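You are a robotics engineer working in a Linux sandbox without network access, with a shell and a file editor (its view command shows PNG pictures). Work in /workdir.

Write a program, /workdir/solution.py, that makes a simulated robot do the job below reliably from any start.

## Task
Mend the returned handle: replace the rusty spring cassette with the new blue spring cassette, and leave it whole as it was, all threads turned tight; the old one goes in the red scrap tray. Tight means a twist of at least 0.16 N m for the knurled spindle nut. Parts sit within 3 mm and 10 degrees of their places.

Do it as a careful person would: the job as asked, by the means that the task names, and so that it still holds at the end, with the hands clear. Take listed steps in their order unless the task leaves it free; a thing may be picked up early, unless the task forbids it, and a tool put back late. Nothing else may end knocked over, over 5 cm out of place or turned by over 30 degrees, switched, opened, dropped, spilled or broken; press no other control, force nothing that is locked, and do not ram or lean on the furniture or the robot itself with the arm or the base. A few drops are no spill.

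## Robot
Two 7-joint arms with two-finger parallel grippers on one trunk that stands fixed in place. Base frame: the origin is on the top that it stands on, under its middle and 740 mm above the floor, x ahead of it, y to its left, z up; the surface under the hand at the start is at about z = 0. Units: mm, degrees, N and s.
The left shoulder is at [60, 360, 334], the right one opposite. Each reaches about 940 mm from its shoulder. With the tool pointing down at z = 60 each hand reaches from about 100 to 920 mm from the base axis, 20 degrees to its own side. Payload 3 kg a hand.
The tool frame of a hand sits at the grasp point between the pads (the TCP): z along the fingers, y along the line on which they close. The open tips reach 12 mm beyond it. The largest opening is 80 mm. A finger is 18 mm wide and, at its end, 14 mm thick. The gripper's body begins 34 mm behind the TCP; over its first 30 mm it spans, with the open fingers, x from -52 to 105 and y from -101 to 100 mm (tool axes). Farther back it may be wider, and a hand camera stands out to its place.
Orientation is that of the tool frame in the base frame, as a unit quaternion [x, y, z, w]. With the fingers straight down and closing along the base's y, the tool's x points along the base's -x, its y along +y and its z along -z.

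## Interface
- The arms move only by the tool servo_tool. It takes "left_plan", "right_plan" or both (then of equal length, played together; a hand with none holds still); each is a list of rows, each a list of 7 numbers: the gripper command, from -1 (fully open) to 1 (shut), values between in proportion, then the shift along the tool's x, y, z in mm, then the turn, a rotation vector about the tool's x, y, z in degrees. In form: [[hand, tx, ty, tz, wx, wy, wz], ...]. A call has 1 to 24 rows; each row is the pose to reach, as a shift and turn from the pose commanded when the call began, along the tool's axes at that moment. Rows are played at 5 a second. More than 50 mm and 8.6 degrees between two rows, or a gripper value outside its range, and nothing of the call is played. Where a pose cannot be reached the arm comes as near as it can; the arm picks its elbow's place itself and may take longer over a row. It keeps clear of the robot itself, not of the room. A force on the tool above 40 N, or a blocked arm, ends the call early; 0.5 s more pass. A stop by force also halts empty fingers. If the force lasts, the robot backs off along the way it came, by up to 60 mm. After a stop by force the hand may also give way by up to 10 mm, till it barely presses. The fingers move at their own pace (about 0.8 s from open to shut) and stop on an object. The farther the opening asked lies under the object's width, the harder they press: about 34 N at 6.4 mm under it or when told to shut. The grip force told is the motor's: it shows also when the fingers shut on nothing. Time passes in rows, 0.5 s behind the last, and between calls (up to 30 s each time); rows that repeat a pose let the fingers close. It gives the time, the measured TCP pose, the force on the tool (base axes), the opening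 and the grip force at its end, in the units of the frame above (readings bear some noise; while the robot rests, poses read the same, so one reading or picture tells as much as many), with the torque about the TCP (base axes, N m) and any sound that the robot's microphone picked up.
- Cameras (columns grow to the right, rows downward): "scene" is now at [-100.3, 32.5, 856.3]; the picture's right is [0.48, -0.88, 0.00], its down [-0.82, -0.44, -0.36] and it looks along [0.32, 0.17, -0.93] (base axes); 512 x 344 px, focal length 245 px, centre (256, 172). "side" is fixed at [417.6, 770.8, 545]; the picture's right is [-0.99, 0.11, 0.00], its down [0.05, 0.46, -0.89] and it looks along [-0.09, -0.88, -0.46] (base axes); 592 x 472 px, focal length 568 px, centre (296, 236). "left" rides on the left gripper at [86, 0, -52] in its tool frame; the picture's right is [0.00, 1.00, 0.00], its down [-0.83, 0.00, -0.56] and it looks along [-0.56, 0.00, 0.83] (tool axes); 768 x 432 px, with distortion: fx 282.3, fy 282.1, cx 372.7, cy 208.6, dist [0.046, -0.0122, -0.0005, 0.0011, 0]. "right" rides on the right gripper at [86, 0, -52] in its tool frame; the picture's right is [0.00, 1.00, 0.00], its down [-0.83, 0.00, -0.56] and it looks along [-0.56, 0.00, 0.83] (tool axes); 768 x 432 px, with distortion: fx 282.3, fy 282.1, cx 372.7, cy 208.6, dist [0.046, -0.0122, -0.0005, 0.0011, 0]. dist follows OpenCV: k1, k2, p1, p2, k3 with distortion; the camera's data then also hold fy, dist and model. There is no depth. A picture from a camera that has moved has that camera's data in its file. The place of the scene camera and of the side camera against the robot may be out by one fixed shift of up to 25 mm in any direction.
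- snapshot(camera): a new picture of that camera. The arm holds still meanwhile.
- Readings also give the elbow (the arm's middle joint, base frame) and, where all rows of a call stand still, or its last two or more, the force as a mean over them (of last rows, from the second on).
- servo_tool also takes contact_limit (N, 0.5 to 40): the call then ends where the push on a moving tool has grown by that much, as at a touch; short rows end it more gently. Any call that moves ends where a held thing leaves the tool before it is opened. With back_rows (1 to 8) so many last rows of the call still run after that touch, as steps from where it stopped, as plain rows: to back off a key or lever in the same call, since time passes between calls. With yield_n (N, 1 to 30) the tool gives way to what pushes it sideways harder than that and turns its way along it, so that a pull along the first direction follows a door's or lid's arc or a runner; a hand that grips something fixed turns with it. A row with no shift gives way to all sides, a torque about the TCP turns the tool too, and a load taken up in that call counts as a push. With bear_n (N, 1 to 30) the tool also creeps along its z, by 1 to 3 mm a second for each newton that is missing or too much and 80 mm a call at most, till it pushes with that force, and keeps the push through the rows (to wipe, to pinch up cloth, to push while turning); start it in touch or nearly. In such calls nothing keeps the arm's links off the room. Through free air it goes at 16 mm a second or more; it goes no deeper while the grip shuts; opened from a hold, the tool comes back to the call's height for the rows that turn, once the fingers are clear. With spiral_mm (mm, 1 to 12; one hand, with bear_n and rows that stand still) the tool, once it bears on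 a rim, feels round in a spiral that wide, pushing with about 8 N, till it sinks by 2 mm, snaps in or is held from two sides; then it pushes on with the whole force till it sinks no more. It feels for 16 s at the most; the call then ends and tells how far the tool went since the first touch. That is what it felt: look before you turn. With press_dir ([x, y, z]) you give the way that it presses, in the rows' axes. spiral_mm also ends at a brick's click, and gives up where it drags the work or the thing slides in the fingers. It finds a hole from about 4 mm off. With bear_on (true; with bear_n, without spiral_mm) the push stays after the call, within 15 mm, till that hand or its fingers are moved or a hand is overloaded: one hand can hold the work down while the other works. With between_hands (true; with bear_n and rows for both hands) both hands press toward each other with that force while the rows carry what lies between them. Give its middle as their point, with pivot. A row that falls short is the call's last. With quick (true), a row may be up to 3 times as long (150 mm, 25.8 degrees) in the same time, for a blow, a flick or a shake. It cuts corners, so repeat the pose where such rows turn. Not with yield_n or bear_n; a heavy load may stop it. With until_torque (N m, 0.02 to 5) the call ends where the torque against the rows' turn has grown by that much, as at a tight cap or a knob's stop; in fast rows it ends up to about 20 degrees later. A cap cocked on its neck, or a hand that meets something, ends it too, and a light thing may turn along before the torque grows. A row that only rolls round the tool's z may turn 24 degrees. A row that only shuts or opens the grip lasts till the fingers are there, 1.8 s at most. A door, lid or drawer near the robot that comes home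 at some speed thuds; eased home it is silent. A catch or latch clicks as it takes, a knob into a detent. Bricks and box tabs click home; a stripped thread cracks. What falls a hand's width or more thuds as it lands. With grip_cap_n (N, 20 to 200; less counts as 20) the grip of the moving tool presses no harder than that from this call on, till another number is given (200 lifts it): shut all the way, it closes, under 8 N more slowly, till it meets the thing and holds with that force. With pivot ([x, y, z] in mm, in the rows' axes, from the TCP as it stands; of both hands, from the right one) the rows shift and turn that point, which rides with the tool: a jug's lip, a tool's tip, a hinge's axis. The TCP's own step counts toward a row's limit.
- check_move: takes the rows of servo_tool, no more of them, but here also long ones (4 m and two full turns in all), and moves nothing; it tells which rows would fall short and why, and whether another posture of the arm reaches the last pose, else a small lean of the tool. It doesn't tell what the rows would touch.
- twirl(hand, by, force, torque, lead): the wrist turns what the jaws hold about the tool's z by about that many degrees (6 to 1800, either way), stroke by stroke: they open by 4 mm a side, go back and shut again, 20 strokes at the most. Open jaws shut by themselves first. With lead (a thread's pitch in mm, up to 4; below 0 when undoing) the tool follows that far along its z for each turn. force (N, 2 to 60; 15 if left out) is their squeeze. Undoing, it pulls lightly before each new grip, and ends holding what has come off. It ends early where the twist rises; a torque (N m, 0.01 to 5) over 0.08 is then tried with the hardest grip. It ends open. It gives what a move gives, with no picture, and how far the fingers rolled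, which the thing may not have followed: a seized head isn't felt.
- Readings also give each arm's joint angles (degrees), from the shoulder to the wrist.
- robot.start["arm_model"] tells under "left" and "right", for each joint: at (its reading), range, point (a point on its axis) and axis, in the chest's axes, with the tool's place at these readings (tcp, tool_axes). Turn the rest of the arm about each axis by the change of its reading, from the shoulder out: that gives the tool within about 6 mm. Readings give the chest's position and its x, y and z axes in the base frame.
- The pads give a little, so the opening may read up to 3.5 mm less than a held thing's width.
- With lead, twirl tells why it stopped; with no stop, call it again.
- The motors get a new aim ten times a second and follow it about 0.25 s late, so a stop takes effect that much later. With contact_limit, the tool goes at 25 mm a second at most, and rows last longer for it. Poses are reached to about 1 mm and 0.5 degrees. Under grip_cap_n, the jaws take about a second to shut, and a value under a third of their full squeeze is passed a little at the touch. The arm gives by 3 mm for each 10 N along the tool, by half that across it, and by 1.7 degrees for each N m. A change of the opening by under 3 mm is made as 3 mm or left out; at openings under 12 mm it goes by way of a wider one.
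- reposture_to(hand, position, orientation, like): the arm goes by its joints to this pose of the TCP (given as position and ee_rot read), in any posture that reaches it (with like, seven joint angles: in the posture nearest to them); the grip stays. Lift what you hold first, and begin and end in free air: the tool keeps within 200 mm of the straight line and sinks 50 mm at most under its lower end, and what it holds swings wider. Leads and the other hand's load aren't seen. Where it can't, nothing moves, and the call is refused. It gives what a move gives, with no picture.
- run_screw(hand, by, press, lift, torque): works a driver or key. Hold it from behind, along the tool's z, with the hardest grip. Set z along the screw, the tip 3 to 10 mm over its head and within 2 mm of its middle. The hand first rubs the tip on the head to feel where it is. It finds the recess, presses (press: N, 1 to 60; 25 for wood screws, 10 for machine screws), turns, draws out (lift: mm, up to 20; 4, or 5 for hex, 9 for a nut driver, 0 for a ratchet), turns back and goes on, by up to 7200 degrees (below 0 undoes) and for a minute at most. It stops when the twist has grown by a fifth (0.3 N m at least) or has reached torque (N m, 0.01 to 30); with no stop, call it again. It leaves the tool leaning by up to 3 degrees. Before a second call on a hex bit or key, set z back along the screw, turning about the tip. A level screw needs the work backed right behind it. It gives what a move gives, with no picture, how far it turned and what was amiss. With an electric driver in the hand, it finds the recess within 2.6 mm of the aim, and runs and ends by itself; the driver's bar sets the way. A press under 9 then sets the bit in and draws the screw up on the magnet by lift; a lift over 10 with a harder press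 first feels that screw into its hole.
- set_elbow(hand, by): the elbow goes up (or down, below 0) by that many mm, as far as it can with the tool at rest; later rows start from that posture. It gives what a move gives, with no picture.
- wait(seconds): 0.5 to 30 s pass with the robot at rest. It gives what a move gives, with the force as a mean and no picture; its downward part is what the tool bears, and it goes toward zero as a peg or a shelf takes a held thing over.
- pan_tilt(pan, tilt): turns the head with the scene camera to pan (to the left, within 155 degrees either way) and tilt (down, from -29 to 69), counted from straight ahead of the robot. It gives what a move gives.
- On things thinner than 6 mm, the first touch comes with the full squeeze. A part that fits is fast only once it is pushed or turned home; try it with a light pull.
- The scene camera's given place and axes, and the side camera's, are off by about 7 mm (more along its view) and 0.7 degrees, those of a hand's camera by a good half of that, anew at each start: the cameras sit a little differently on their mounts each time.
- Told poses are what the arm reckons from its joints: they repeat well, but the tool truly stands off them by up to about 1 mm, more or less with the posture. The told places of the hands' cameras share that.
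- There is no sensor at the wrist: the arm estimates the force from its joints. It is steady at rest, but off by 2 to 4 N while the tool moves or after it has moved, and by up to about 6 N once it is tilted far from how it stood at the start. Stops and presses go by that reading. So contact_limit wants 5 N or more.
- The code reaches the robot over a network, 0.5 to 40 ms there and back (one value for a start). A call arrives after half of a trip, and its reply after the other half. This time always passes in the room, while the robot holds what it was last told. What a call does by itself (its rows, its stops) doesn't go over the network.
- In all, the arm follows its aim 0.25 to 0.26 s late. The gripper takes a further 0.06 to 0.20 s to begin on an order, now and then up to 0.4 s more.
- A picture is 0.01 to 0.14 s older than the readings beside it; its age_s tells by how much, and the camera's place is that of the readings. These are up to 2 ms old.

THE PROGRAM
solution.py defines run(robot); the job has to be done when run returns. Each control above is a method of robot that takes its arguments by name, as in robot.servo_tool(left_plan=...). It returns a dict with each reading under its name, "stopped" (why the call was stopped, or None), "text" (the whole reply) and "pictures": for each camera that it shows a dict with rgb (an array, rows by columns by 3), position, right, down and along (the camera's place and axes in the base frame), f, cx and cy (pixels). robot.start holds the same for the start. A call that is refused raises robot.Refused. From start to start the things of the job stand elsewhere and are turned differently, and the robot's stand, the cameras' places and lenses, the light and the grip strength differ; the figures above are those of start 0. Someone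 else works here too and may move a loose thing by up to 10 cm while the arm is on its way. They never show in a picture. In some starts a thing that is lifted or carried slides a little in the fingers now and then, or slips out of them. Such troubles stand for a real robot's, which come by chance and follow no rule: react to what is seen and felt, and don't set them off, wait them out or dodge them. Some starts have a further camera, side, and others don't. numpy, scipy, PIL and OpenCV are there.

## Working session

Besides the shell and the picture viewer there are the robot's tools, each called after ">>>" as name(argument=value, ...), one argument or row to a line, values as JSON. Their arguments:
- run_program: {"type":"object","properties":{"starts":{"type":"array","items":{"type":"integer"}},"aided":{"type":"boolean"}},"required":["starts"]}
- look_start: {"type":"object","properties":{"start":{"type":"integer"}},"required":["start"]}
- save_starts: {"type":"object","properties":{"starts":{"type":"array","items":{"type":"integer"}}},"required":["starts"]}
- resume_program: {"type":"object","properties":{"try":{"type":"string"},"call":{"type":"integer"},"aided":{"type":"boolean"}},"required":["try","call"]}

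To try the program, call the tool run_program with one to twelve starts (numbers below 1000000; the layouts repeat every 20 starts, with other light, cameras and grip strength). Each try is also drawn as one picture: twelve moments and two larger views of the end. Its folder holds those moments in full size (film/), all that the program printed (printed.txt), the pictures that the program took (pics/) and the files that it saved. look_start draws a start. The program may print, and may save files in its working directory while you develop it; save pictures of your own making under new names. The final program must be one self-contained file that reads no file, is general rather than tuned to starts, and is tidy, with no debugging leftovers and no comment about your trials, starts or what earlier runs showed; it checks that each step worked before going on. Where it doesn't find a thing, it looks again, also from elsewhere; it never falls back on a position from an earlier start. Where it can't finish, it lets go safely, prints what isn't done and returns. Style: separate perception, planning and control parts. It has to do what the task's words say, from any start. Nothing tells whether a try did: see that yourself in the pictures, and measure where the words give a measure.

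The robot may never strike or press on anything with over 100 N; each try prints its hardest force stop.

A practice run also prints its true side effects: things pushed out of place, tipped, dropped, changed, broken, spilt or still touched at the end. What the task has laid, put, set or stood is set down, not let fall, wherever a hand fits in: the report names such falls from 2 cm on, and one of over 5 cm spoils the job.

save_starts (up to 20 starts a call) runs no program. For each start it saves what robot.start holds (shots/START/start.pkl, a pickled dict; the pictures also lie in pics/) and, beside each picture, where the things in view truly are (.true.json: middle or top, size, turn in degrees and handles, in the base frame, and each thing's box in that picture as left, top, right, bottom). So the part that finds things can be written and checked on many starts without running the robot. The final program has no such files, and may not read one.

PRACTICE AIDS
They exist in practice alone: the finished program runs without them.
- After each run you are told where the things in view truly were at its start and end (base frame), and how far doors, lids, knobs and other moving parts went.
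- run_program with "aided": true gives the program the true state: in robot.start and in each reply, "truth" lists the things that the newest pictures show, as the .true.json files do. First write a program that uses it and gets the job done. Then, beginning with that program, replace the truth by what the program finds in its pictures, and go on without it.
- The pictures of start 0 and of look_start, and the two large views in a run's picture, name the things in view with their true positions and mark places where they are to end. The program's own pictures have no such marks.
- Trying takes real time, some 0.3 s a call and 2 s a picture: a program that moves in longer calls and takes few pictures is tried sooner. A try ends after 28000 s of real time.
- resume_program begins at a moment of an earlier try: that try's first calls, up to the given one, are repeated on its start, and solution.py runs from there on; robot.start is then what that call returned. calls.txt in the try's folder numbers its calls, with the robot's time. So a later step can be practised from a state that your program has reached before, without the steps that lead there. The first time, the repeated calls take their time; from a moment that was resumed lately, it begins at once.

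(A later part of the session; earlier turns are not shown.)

View /workdir/v/scenes.png

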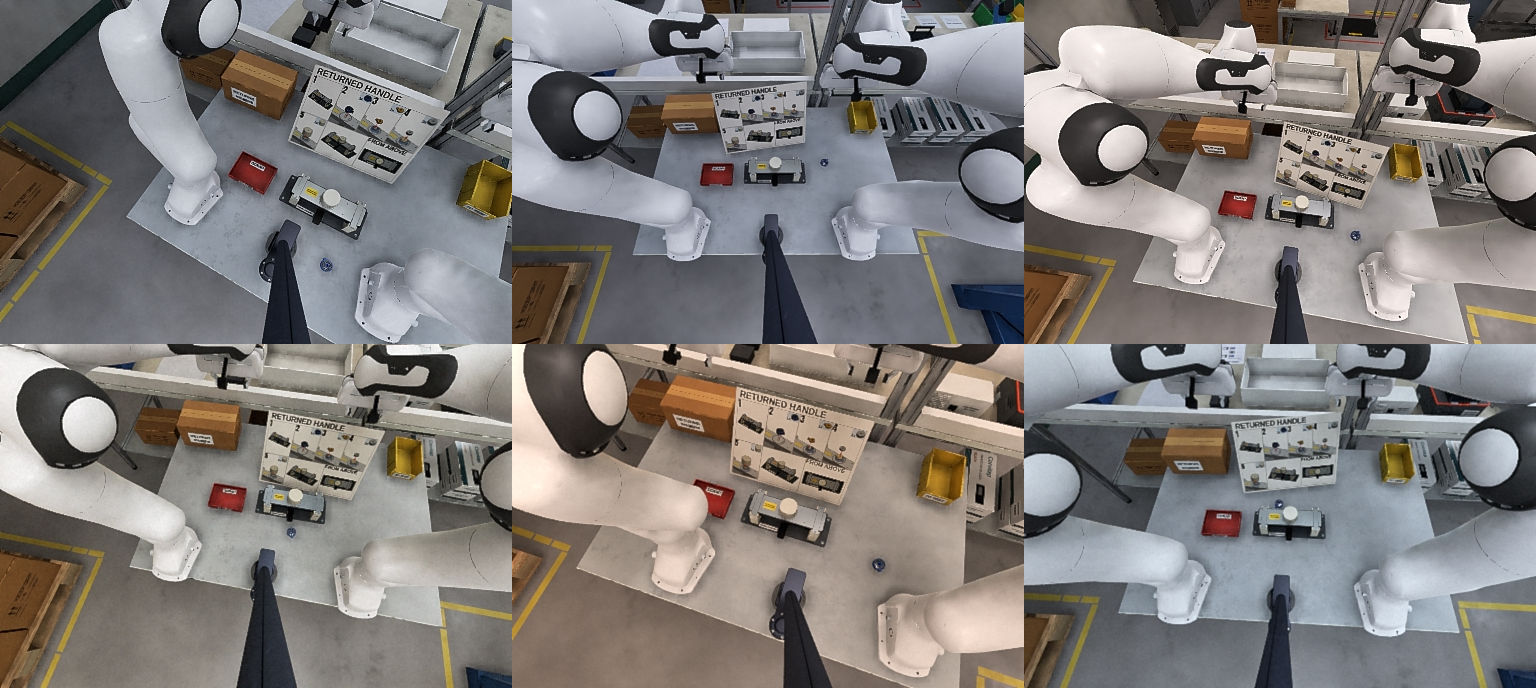

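View /workdir/v/a.png

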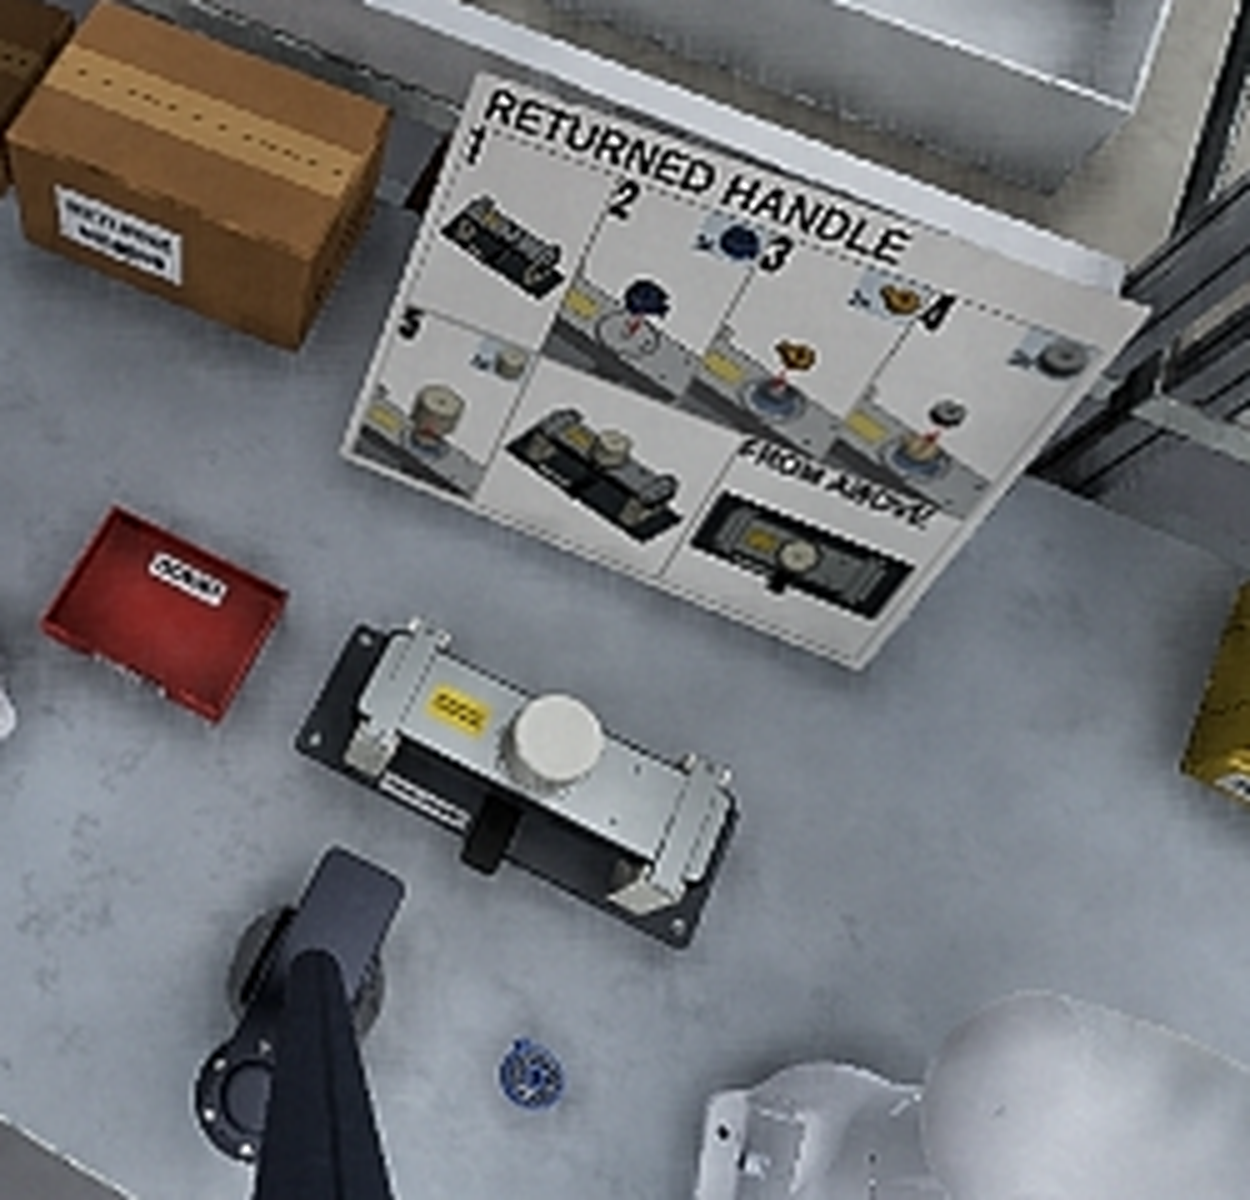

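View /workdir/v/b.png

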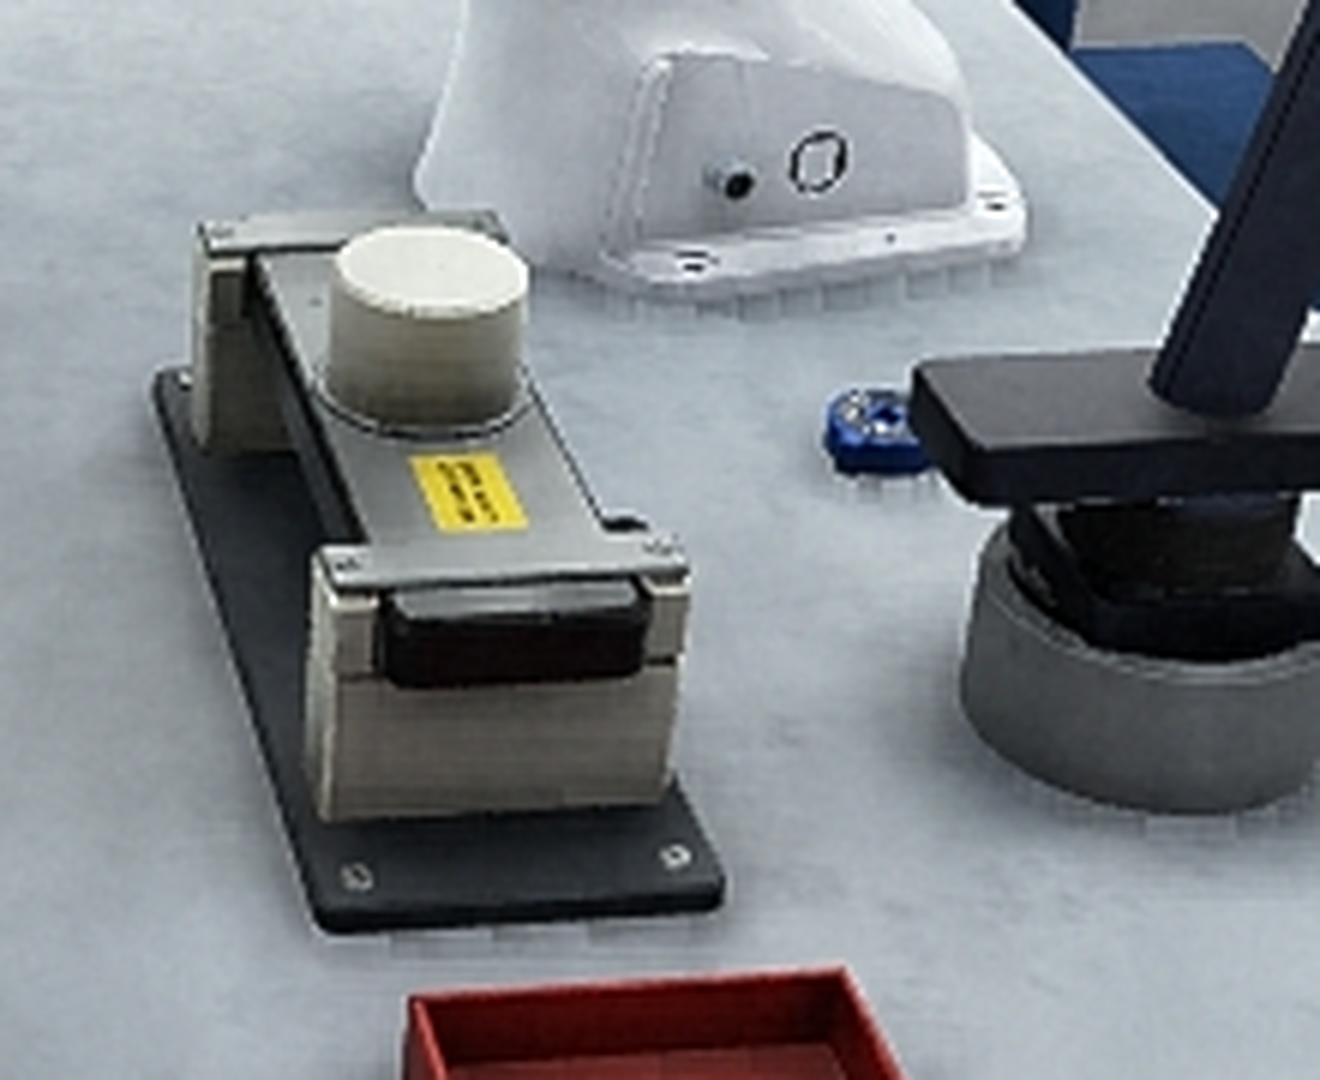

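```bash
mkdir -p /workdir/dev; cd /workdir; cat > dev/base.py <<'EOF'
import numpy as np, cv2
from scipy.spatial.transform import Rotation as Rot

def down(yaw=0.0, pitch=0.0):
    """Tool pointing down, turned by yaw about base z; pitch>0 leans the fingers toward the tool's -x."""
    return Rot.from_euler('z', yaw, degrees=True) * Rot.from_quat([0, 1, 0, 0]) * Rot.from_euler('y', -pitch, degrees=True)

def gv(opening):
    return float(np.clip(1 - opening / 40.0, -1, 1))

class Arm:
    def __init__(s, robot, side):
        s.r, s.side = robot, side
        s.take(robot.start); s.sync(); s.g = gv(s.opening) if s.opening > 78 else 1.0
    def take(s, rep):
        s.rep = rep
        s.p = np.array(rep[s.side + '_position'], float)
        s.R = Rot.from_quat(rep[s.side + '_ee_rot'])
        s.f = np.array(rep[s.side + '_wrist_force'], float)
        s.t = np.array(rep[s.side + '_torque'], float)
        s.opening = rep[s.side + '_opening']
        s.q = rep[s.side + '_joint angles']
        return rep
    def sync(s):
        s.cp, s.cR = s.p.copy(), s.R
    def show(s, tag=''):
        e = (s.R * Rot.from_quat([0, 1, 0, 0]).inv()).as_euler('ZYX', degrees=True)
        print(tag, 't', s.rep['time_s'], 'p', s.p, 'ypr', e.round(1), 'f', s.f, 'tq', s.t, 'open', s.opening, s.rep[s.side + '_finger_force'], 'q', s.q, 'stop', s.rep['stopped'])
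    def move(s, p=None, R=None, g=None, step=40.0, turn=8.0, hold=0, **kw):
        p = s.cp.copy() if p is None else np.array(p, float)
        R = s.cR if R is None else R
        if g is not None: s.g = g
        while True:
            d = s.cR.inv().apply(p - s.cp); w = (s.cR.inv() * R).as_rotvec(degrees=True)
            n = max(1, int(np.ceil(max(np.linalg.norm(d) / step, np.linalg.norm(w) / turn))))
            m = min(n, 24 - hold)
            rows = [[s.g, *(d * k / n), *(w * k / n)] for k in range(1, m + 1)]
            rows += [rows[-1]] * hold
            rows = [[float(v) for v in r] for r in rows]
            rep = s.take(s.r.servo_tool(**{s.side + '_plan': rows}, **kw))
            if rep['stopped'] or 'bear_n' in kw:
                s.sync(); return rep
            s.cp = s.cp + s.cR.apply(d * m / n); s.cR = s.cR * Rot.from_rotvec(w * m / n, degrees=True)
            if m == n: return rep
    def snap(s):
        return s.r.snapshot(camera=s.side)['pictures'][s.side]

def thing(rep, name):
    for t in rep.get('truth', []):
        if t['name'] == name: return t
EOF
cat > dev/e1.py <<'EOF'
def run(robot):
    print(robot.start.get('truth'))
    A = Arm(robot, 'right')
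    c = np.array([300, -20, 0.])
    r = A.move([330, -200, 380]); A.show(); print(r['text']); print(r.keys(), list(r['pictures']))
    A.move([330, 37, 300], down(0, 20)); A.show(); A.snap()
    A.move([350, -50, 260], down(0, 20)); A.show(); A.snap()
    A.move([350, 37, 260], down(0, 20)); A.show(); A.snap()
    A.move([370, 140, 260], down(0, 20)); A.show(); A.snap()
    A.move([300, -20, 200], down(0, 0)); A.show(); A.snap()
    A.move([300, -20, 140], down(0, 0)); A.show(); A.snap()
    A.move([300, -20, 200], down(0, 0)); A.show()
    A.move([358, -275, 200], down(0, 0)); A.show(); A.snap()
    A.move([358, -275, 40], down(0, 0)); A.show(); A.snap()
    A.move([385, -275, 40], down(0, -25)); A.show(); r=robot.snapshot(camera='right'); print(r['text']); print(r.get('truth'))
EOF
cat dev/base.py dev/e1.py > solution.py
```

```text
(no output)
```

>>> run_program(
  starts=[1],
  aided=true,
)

```text
start 1: the program ran to its end; ended at 17 s after 20 calls; force stops 0; side effects: none; picture: runs/002_start1/film.png
truly, at the start (base frame, mm): blue spring cassette middle [358.0, -275.0, 7.0], turned -49.0 degrees; dust cup middle [300.0, -20.0, 100.0], turned -90.0 degrees; red scrap tray top [290.0, 260.0, 4.0], turned -90.0 degrees; returns carton middle [620.0, 410.0, 65.0], turned -88.0 degrees; handle leaflet middle [539.0, 37.0, 133.0], turned -80.0 degrees; foam block middle [870.0, 340.0, 130.0]; test bin middle [620.0, -500.0, 38.0], turned -93.0 degrees; red scrap tray middle [290.0, 260.0, 13.0], turned -90.0 degrees
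truly, at the end (base frame, mm): blue spring cassette middle [358.0, -275.0, 7.0], turned -49.0 degrees; dust cup middle [300.0, -20.0, 100.0], turned -90.0 degrees; red scrap tray top [290.0, 260.0, 4.0], turned -90.0 degrees; returns carton middle [620.0, 410.0, 65.0], turned -88.0 degrees; test bin middle [620.0, -500.0, 38.0], turned -93.0 degrees; handle leaflet middle [539.0, 37.0, 133.0], turned -80.0 degrees; foam block middle [870.0, 340.0, 130.0]; red scrap tray middle [290.0, 260.0, 13.0], turned -90.0 degrees
.3, -27.5, 43.8, 156.6, 6.0, 31.3, 47.2] stop None
 t 5.8 p [349.9  37.  260.7] ypr [ -0.1 -20.   -0.3] f [ 2.1 -0.9 -0.8] tq [ 0.05 -0.11  0.12] open 80.2 0.0 q [-2.8, -16.0, 60.2, 143.2, -5.6, 34.4, 62.3] stop None
 t 7.1 p [370.  140.2 260. ] ypr [  0.2 -19.9  -0. ] f [ 2.2  1.3 -0.6] tq [-0.25 -0.01  0.06] open 80.2 0.1 q [-1.2, 19.0, 66.4, 120.5, -46.7, 51.9, 92.4] stop None
 t 8.7 p [299.5 -19.8 201.1] ypr [ 0.1 -0.3  0.5] f [ 0.4  2.5 -0.4] tq [-0.06  0.19  0.2 ] open 80.2 0.0 q [-57.4, 27.0, 109.3, 150.1, -37.1, 45.4, 81.6] stop None
 t 9.7 p [300.5 -20.1 140.3] ypr [ 0.1 -0.1  0.1] f [0.2 1.5 1.5] tq [-0.16 -0.11 -0.06] open 80.2 0.2 q [-38.7, 17.2, 88.2, 151.7, -33.8, 32.2, 78.7] stop None
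 t 10.6 p [299.7 -20.7 199.8] ypr [ 0.1 -0.2  0.2] f [ 2.2  0.7 -0.7] tq [-0.08  0.27 -0.12] open 80.2 0.1 q [-58.3, 25.8, 110.1, 150.3, -35.7, 44.7, 80.6] stop None
 t 12.5 p [ 357.8 -275.3  200.3] ypr [ 0.1 -0.2  0.2] f [ 1.4  0.9 -0.4] tq [-0.07  0.35 -0.03] open 80.2 0.1 q [-109.1, 56.8, 115.5, 165.8, -57.3, 63.4, 56.5] stop None
 t 15.5 p [ 357.8 -275.5   40.2] ypr [0.  0.  0.1] f [1.3 0.1 1.6] tq [0.21 0.06 0.17] open 80.2 0.0 q [-30.1, 14.5, 29.9, 163.8, -63.0, 7.9, 61.9] stop None
 t 16.8 p [ 384.9 -275.3   40.1] ypr [ 0.4 25.1  0.3] f [ 0.6 -0.4  1.1] tq [-0.15  0.11 -0.09] open 80.2 0.0 q [-46.3, 27.6, 51.3, 148.5, -27.3, 43.3, 31.0] stop None
taken
[{'name': 'blue spring cassette', 'centre': [358.0, -275.0, 7.0], 'size': [43.0, 38.0, 13.0], 'yaw': -49.0, 'tilt': 0, 'foot_top_z': [0.0, 13.0]}, {'name': 'dust cup', 'centre': [300.0, -20.0, 100.0], 'size': [56.0, 56.0, 40.0], 'yaw': -90.0, 'tilt': 0, 'foot_top_z': [80.0, 120.0]}, {'name': 'red scrap tray', 'top': [290.0, 260.0, 4.0], 'size': [142.0, 102.0], 'yaw': -90.0}, {'name': 'returns carton', 'centre': [620.0, 410.0, 65.0], 'size': [260.0, 160.0, 130.0], 'yaw': -88.0, 'tilt': 0, 'foot_top_z': [0.0, 130.0]}, {'name': 'test bin', 'centre': [620.0, -500.0, 38.0], 'size': [110.0, 170.0, 75.0], 'yaw': -93.0, 'tilt': 0, 'foot_top_z': [0.0, 75.0]}, {'name': 'handle leaflet', 'centre': [539.0, 37.0, 133.0], 'size': [420.0, 193.0, 265.0], 'yaw': -80.0, 'tilt': 0, 'foot_top_z': [0.0, 265.0]}, {'name': 'foam block', 'centre': [870.0, 340.0, 130.0], 'corners': [[836.0, 379.0, 131.0], [836.0, 301.0, 130.0], [904.0, 301.0, 131.0], [904.0, 380.0, 131.0]], 'top_z': 150.0}, {'name': 'red scrap tray', 'centre': [290.0, 260.0, 13.0], 'size': [150.0, 110.0, 26.0], 'yaw': -90.0, 'tilt': 0, 'foot_top_z': [0.0, 26.0]}]
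```

```bash
cd /workdir; ls -R runs/002_start1 | head -70; cat runs/002_start1/calls.txt | cut -c1-200; head -c 5000 runs/002_start1/printed.txt | tail -c 3500
```

```text
runs/002_start1:
calls.txt
film
film.png
pics
printed.txt
solution.py

runs/002_start1/film:
00_0s.png
01_0s.png
02_6s.png
03_6s.png
04_6s.png
05_6s.png
06_13s.png
07_13s.png
08_13s.png
09_13s.png
10_17s.png
11_17s.png

runs/002_start1/pics:
000_left.json
000_left.png
000_right.json
000_right.png
000_scene.json
000_scene.png
000_side.json
000_side.png
003_right.json
003_right.png
005_right.json
005_right.png
008_right.json
008_right.png
010_right.json
010_right.png
012_right.json
012_right.png
014_right.json
014_right.png
018_right.json
018_right.png
020_right.json
020_right.png
022_right.json
022_right.png
1 1.6 s servo_tool
2 3.6 s servo_tool
3 3.6 s snapshot
4 4.7 s servo_tool
5 4.7 s snapshot
6 5.8 s servo_tool
7 5.9 s snapshot
8 7.1 s servo_tool
9 7.1 s snapshot
10 8.7 s servo_tool
11 8.7 s snapshot
12 9.7 s servo_tool
13 9.7 s snapshot
14 10.6 s servo_tool
15 12.5 s servo_tool
16 12.5 s snapshot
17 15.5 s servo_tool
18 15.5 s snapshot
19 16.8 s servo_tool
20 16.8 s snapshot
les: [8.2, -4.9, 4.9, 123.3, 0.5, 61.6, 12.9]
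left_elbow: [112.8, 344.8, 656.0]
right_position: [329.6, -200.4, 379.2]
right_ee_rot: [0.0, 1.0, -0.001, 0.002]
right_wrist_force: [1.0, -0.6, -0.1]
right_torque: [0.34, -0.03, -0.16]
right_opening: 80.2
right_finger_force: 0.2
right_joint angles: [13.6, -46.8, 14.0, 151.4, 10.4, 74.6, 20.5]
right_elbow: [-114.8, -382.2, 609.0]
right joints allow a turn about the tool's z of: [130.0, -300.0]
chest position: [0.0, 0.2, 334.0]
chest axes: [[1.0, 0.0, 0.0], [0.0, 1.0, 0.0], [0.0, 0.0, 1.0]]
head pan, tilt: [0.0, 64.6]
dict_keys(['stopped', 'text', 'time_s', 'left_position', 'left_ee_rot', 'left_wrist_force', 'left_torque', 'left_opening', 'left_finger_force', 'left_joint angles', 'left_elbow', 'right_position', 'right_ee_rot', 'right_wrist_force', 'right_torque', 'right_opening', 'right_finger_force', 'right_joint angles', 'right_elbow', "right joints allow a turn about the tool's z of", 'chest position', 'chest axes', 'head pan, tilt', 'truth', 'pictures']) []
 t 3.6 p [329.8  37.  300. ] ypr [ -0.1 -20.   -0.2] f [0.1 1.1 0. ] tq [ 0.03 -0.2   0.06] open 80.2 0.2 q [5.2, -23.1, 53.9, 142.5, 2.1, 41.0, 57.2] stop None
 t 4.7 p [349.9 -50.3 260.4] ypr [ -0.1 -20.    0.1] f [ 0.9  1.1 -1.1] tq [-0.08  0.14 -0.2 ] open 80.2 0.1 q [9.3, -27.5, 43.8, 156.6, 6.0, 31.3, 47.2] stop None
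 t 5.8 p [349.9  37.  260.7] ypr [ -0.1 -20.   -0.3] f [ 2.1 -0.9 -0.8] tq [ 0.05 -0.11  0.12] open 80.2 0.0 q [-2.8, -16.0, 60.2, 143.2, -5.6, 34.4, 62.3] stop None
 t 7.1 p [370.  140.2 260. ] ypr [  0.2 -19.9  -0. ] f [ 2.2  1.3 -0.6] tq [-0.25 -0.01  0.06] open 80.2 0.1 q [-1.2, 19.0, 66.4, 120.5, -46.7, 51.9, 92.4] stop None
 t 8.7 p [299.5 -19.8 201.1] ypr [ 0.1 -0.3  0.5] f [ 0.4  2.5 -0.4] tq [-0.06  0.19  0.2 ] open 80.2 0.0 q [-57.4, 27.0, 109.3, 150.1, -37.1, 45.4, 81.6] stop None
 t 9.7 p [300.5 -20.1 140.3] ypr [ 0.1 -0.1  0.1] f [0.2 1.5 1.5] tq [-0.16 -0.11 -0.06] open 80.2 0.2 q [-38.7, 17.2, 88.2, 151.7, -33.8, 32.2, 78.7] stop None
 t 10.6 p [299.7 -20.7 199.8] ypr [ 0.1 -0.2  0.2] f [ 2.2  0.7 -0.7] tq [-0.08  0.27 -0.12] open 80.2 0.1 q [-58.3, 25.8, 110.1, 150.3, -35.7, 44.7, 80.6] stop None
 t 12.5 p [ 357.8 -275.3  200.3] ypr [ 0.1 -0.2  0.2] f [ 1.4  0.9 -0.4] tq [-0.07  0.35 -0.03] open 80.2 0.1 q [-109.1, 56.8, 115.5, 165.8, -57.3, 63.4, 56.5] stop None
 t 15.5 p [ 357.8 -275.5   40.2] ypr [0.  0.  0.1] f [1.3 0.1 1.6] tq [0.21 0.06 0.17] open 80.2 0.0 q [-30.1, 14.5, 29.9, 163.8, -63.0, 7.9, 61.9] stop None
 t 16.8 p [ 384.9 -275.3   40.1] ypr [ 0.4 25.1  0.3] f [ 0.6 -0.4  1.1] tq [-0.15  0.11 -0.09] open 80.2 0.0 q [-46.3, 27.6, 51.3, 148.5, -27.3, 43.3, 31.0] stop None
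taken
[{'name': 'blue spring cassette', 'centre': [358.0, -275.0, 7.0], 'size': [43.0, 38.0, 13.0], 'yaw': -49.0, 'tilt': 0, 'foot_top_z': [0.0, 13.0]}, {'name': 'dust cup', 'centre': [300.0, -20.0, 100.0], 'size': [56.0, 56.0, 40.0], 'yaw': -90.0, 'tilt': 0, 'foot_top_z': [80.0, 120.0]}, {'name': 'red scrap tray', 'top': [290.0, 260.0, 4.0], 'size': [142.0, 102.0], 'yaw': -90.0}, {'name': 'returns carton', 'centre': [620.0, 410.0, 65.0], 'size': [260.0, 160.0, 130.0], 'yaw': -88.0, 'tilt': 0, 'foot_top_z': [0.0, 130.0]}, {'name': 'test bin', 'centre': [620.0, -500.0, 38.0], 'size': [110.0, 170.0, 75.0], 'yaw': -93.0, 'tilt': 0, 'foot_top_z': [0.0, 75.0]}, {'name': 'handle leaflet', 'centre': [539.0, 37.0, 133.0], 'size': [420.0, 193.0, 265.0], 'yaw': -80.0, 'tilt': 0, 'foot_top_z': [0.0, 265.0]}, {'name': 'foam block', 'ce
```

View /workdir/runs/002_start1/pics/008_right.png

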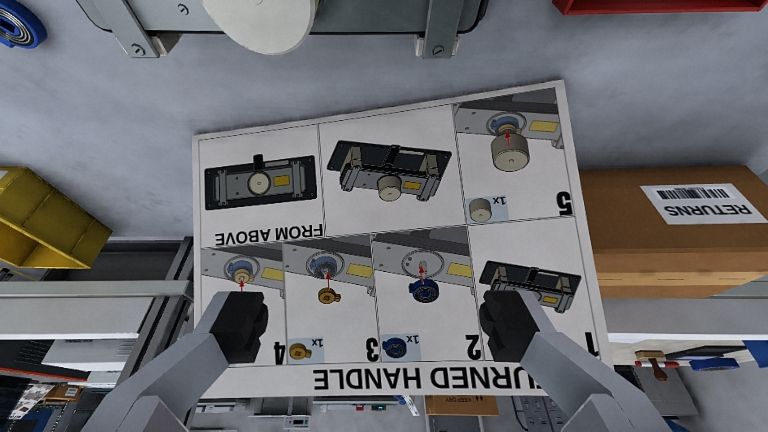

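View /workdir/runs/002_start1/pics/014_right.png

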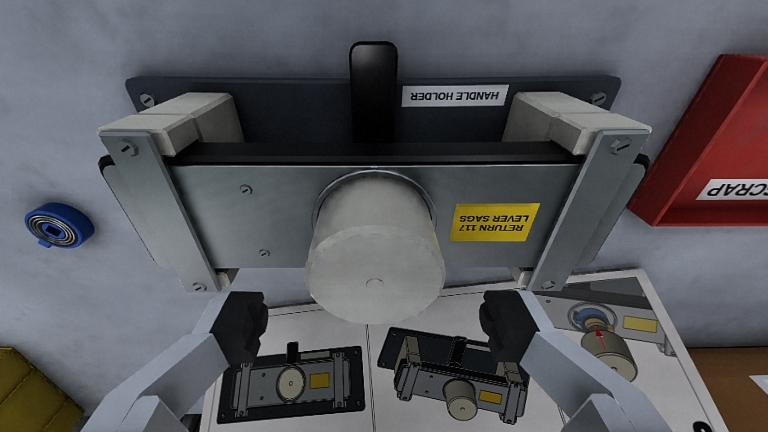

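View /workdir/runs/002_start1/pics/022_right.png

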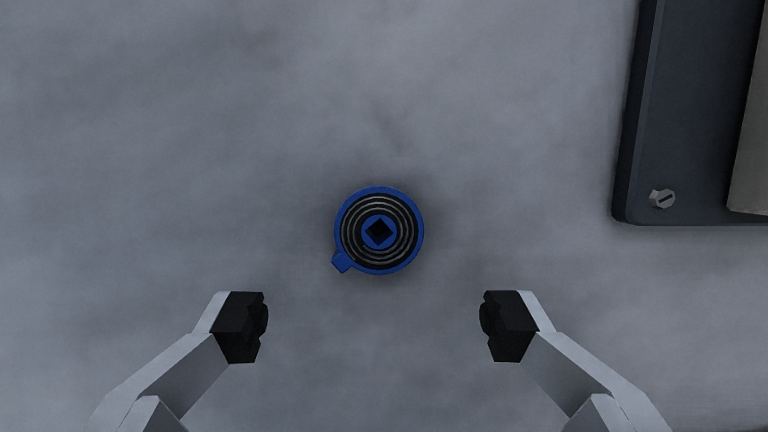

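```bash
cd /workdir; python3 -c "
from PIL import Image
im=Image.open('runs/002_start1/pics/008_right.png').crop((185,70,605,400)).rotate(180).resize((1680,1320),Image.LANCZOS); im.save('v/a.png')
im=Image.open('runs/002_start1/pics/022_right.png').crop((310,170,450,290)).resize((1120,960),Image.LANCZOS); im.save('v/b.png')
"
```

```text
(no output)
```

View /workdir/v/a.png

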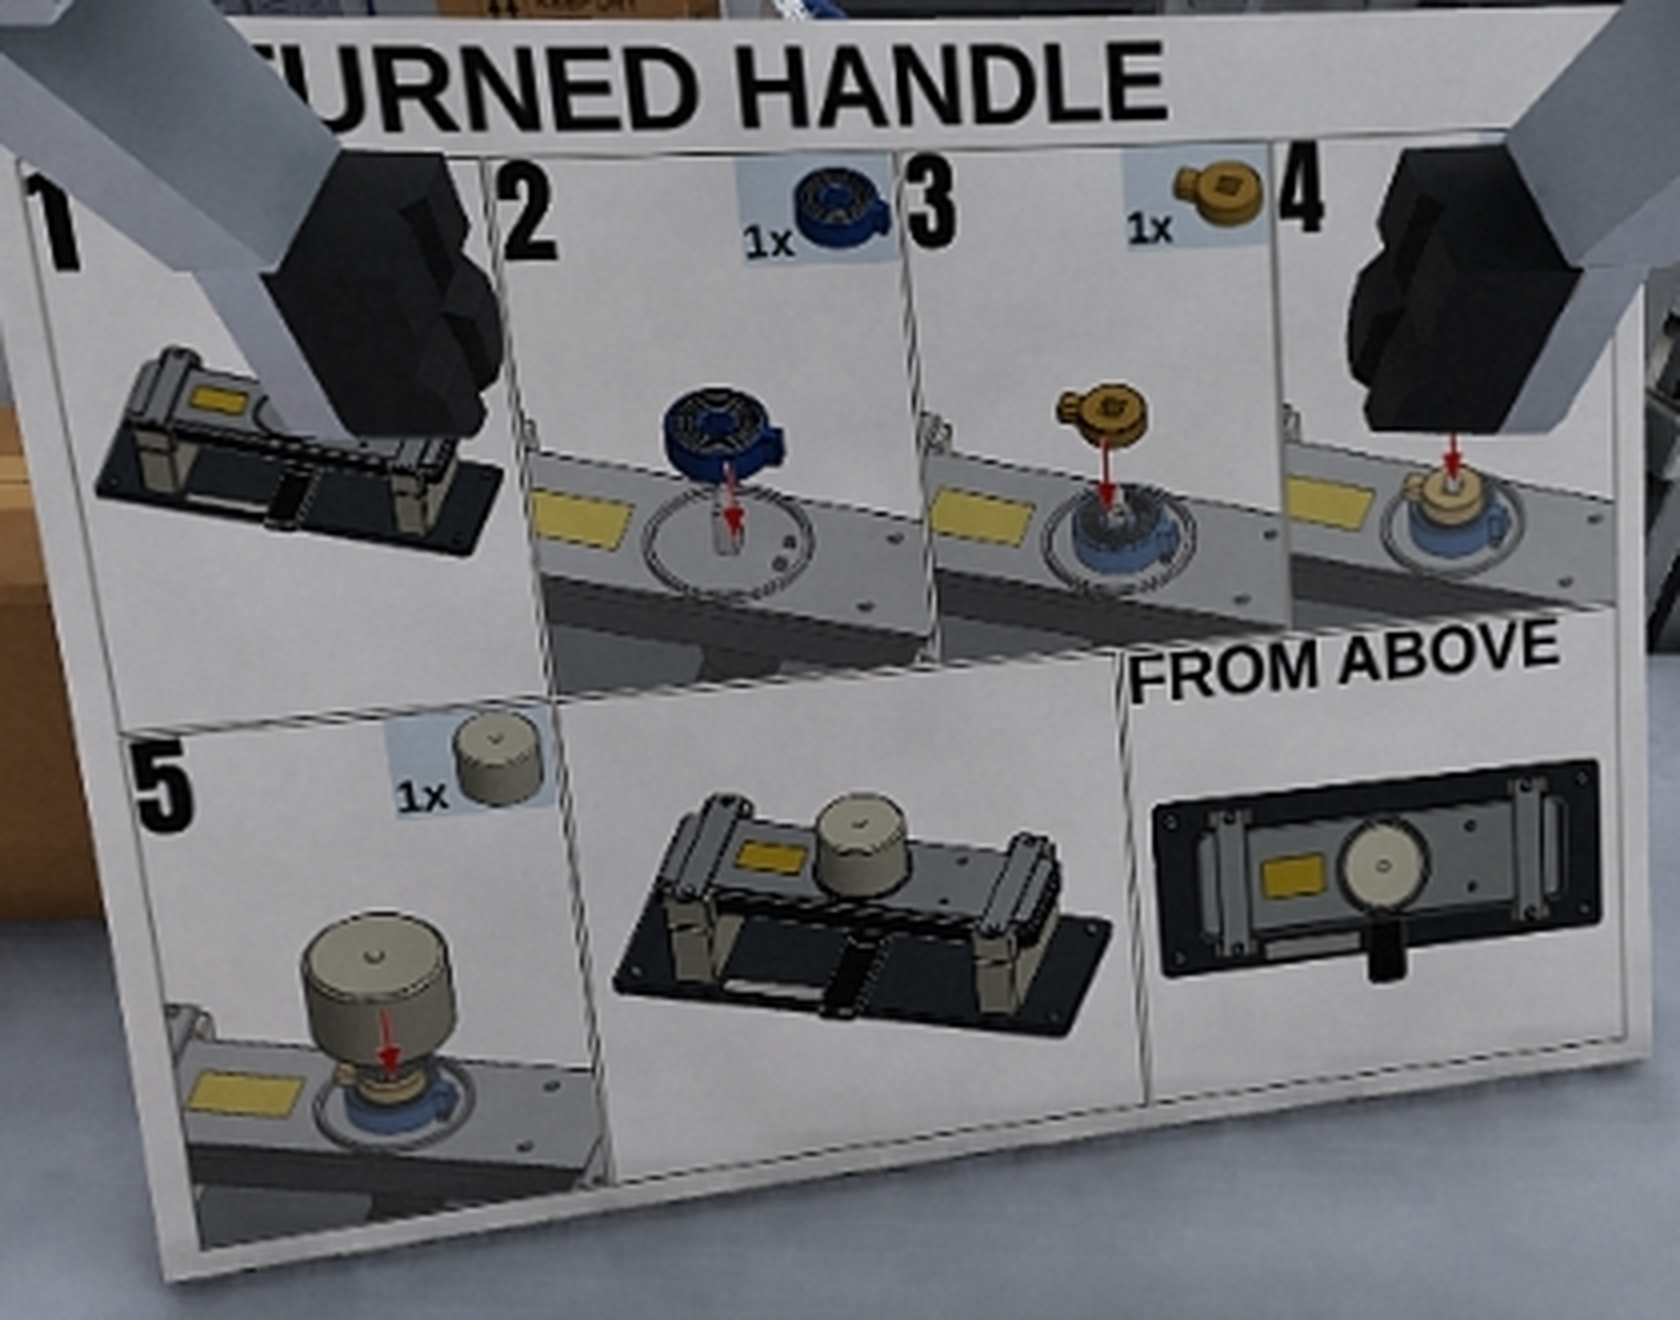

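View /workdir/v/b.png

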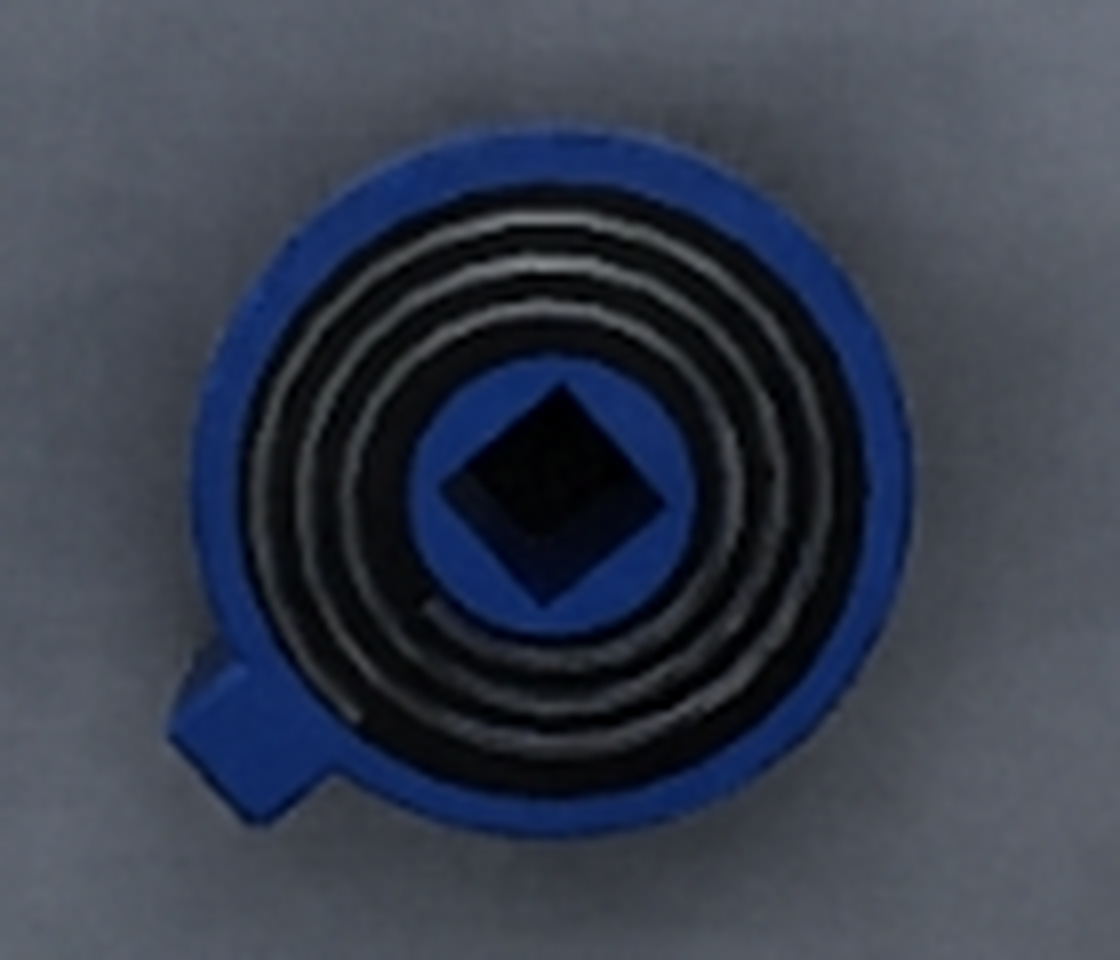

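```bash
cd /workdir; cat > dev/e2.py <<'EOF'
def run(robot):
    A = Arm(robot, 'right')
    x, y = 300, -20
    A.move([x, y, 340]); A.show()
    A.move([x, y, 150], down(0)); A.show()
    A.move([x, y, 108], step=15); A.show()
    A.move(g=1, grip_cap_n=25); A.show('grip'); A.snap()
    for z in (110, 112, 114, 118, 125):
        A.move([x, y, z], hold=2); A.show('lift')
    A.move([x, y, 180]); A.show(); A.snap()
    A.move([x-80, y-220, 180]); A.show()
    A.move([x-80, y-220, 36]); A.show()
    A.move([x-80, y-220, 24], step=3, contact_limit=6); A.show('set')
    A.move(g=-1); A.show()
    A.move([x-80, y-220, 180]); A.show()
    A.move([x, y, 180]); A.show()
    A.move([x, y, 140]); A.show(); r = robot.snapshot(camera='right'); print(r['truth'])
    A.move([x+25, y, 125], down(0, -25)); A.show(); A.snap()
    A.move([x, y, 130], down(0, 0)); A.show()
    A.move([x, y, 115], down(0, 0)); A.show(); A.snap()
    A.move([x, y, 125], down(0, 0)); A.show()
    A.move([x, y, 125], down(90, 0)); A.show(); A.snap()
    A.move([x, y, 125], down(-90, 0)); A.show(); A.snap()
    robot.snapshot(camera='side')
EOF
cat dev/base.py dev/e2.py > solution.py
```

```text
(no output)
```

>>> run_program(
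  starts=[1],
  aided=true,
)

```text
start 1: the program ran to its end; ended at 35 s after 31 calls; force stops 0; side effects: none; picture: runs/003_start1/film.png
truly, at the start (base frame, mm): blue spring cassette middle [358.0, -275.0, 7.0], turned -49.0 degrees; dust cup middle [300.0, -20.0, 100.0], turned -90.0 degrees; red scrap tray top [290.0, 260.0, 4.0], turned -90.0 degrees; returns carton middle [620.0, 410.0, 65.0], turned -88.0 degrees; handle leaflet middle [539.0, 37.0, 133.0], turned -80.0 degrees; foam block middle [870.0, 340.0, 130.0]; test bin middle [620.0, -500.0, 38.0], turned -93.0 degrees; red scrap tray middle [290.0, 260.0, 13.0], turned -90.0 degrees
truly, at the end (base frame, mm): blue spring cassette middle [358.0, -275.0, 7.0], turned -49.0 degrees; stop cam middle [300.0, -16.0, 97.0], turned -90.0 degrees; knurled spindle nut middle [300.0, -20.0, 108.0], turned -90.0 degrees; dust cup middle [184.0, -284.0, 20.0], turned 24.0 degrees; rusty spring cassette middle [300.0, -22.0, 87.0], turned -90.0 degrees; red scrap tray top [290.0, 260.0, 4.0], turned -90.0 degrees; handle leaflet middle [539.0, 37.0, 133.0], turned -80.0 degrees; returns carton middle [620.0, 410.0, 65.0], turned -88.0 degrees; red scrap tray middle [290.0, 260.0, 13.0], turned -90.0 degrees; foam block middle [870.0, 340.0, 130.0]
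06  0.11 -0.13] open 80.2 0.1 q [-32.2, -57.0, 76.9, 132.2, 56.7, 77.6, 15.5] stop None
[{'name': 'blue spring cassette', 'centre': [358.0, -275.0, 7.0], 'size': [43.0, 38.0, 13.0], 'yaw': -49.0, 'tilt': 0, 'foot_top_z': [0.0, 13.0]}, {'name': 'stop cam', 'centre': [300.0, -16.0, 97.0], 'size': [36.0, 27.0, 9.0], 'yaw': -90.0, 'tilt': 0, 'foot_top_z': [93.0, 102.0]}, {'name': 'knurled spindle nut', 'centre': [300.0, -20.0, 108.0], 'size': [26.0, 26.0, 12.0], 'yaw': -90.0, 'tilt': 0, 'foot_top_z': [102.0, 114.0]}, {'name': 'dust cup', 'centre': [184.0, -284.0, 20.0], 'size': [56.0, 56.0, 40.0], 'yaw': 24.0, 'tilt': 180, 'foot_top_z': [0.0, 40.0]}, {'name': 'rusty spring cassette', 'centre': [300.0, -22.0, 87.0], 'size': [43.0, 38.0, 13.0], 'yaw': -90.0, 'tilt': 0, 'foot_top_z': [80.0, 93.0]}, {'name': 'red scrap tray', 'top': [290.0, 260.0, 4.0], 'size': [142.0, 102.0], 'yaw': -90.0}, {'name': 'handle leaflet', 'centre': [539.0, 37.0, 133.0], 'size': [420.0, 193.0, 265.0], 'yaw': -80.0, 'tilt': 0, 'foot_top_z': [0.0, 265.0]}, {'name': 'returns carton', 'centre': [620.0, 410.0, 65.0], 'size': [260.0, 160.0, 130.0], 'yaw': -88.0, 'tilt': 0, 'foot_top_z': [0.0, 130.0]}, {'name': 'red scrap tray', 'centre': [290.0, 260.0, 13.0], 'size': [150.0, 110.0, 26.0], 'yaw': -90.0, 'tilt': 0, 'foot_top_z': [0.0, 26.0]}, {'name': 'foam block', 'centre': [870.0, 340.0, 130.0], 'corners': [[836.0, 379.0, 131.0], [836.0, 301.0, 130.0], [904.0, 301.0, 131.0], [904.0, 380.0, 131.0]], 'top_z': 150.0}]
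 t 24.2 p [347.2  36.2 256.7] ypr [-0.2 25.4 -0.5] f [ 1.4  0.3 -0.3] tq [-0.19  0.06 -0.27] open 80.2 0.1 q [-55.8, -43.3, 90.6, 118.5, 52.8, 94.1, 13.6] stop None
 t 25.5 p [322.4  35.8 261.4] ypr [-0.2  0.2 -0.3] f [ 1.2 -0.8 -0.4] tq [ 0.22  0.36 -0.01] open 80.2 0.1 q [-32.3, -56.4, 78.2, 132.9, 57.1, 75.7, 15.8] stop None
 t 26.2 p [322.5  36.  246. ] ypr [-0.2  0.5 -0.5] f [ 0.1 -0.9  0.5] tq [-0.03  0.14  0.05] open 80.2 0.0 q [-33.0, -56.2, 80.4, 133.5, 58.3, 74.1, 15.5] stop None
 t 27.0 p [322.4  36.  255.9] ypr [-0.2  0.5 -0.5] f [ 0.3 -0.2 -2.9] tq [-0.02  0.02 -0.31] open 80.2 0.1 q [-32.5, -56.0, 79.0, 133.1, 57.3, 75.0, 15.8] stop None
 t 29.9 p [322.3  36.3 256.2] ypr [90.3  0.5  0.2] f [ 2.6  0.1 -0.5] tq [-0.03  0.25 -0.08] open 80.2 0.0 q [-27.2, -38.3, 79.0, 134.9, 43.2, 62.3, -65.4] stop None
 t 35.0 p [322.3  35.7 256.1] ypr [-90.3  -0.3  -0.2] f [ 1.7 -0.7 -0.2] tq [-0.03  0.27 -0.02] open 80.2 0.0 q [-32.8, -57.8, 78.8, 133.1, 58.7, 76.2, 105.1] stop None
```

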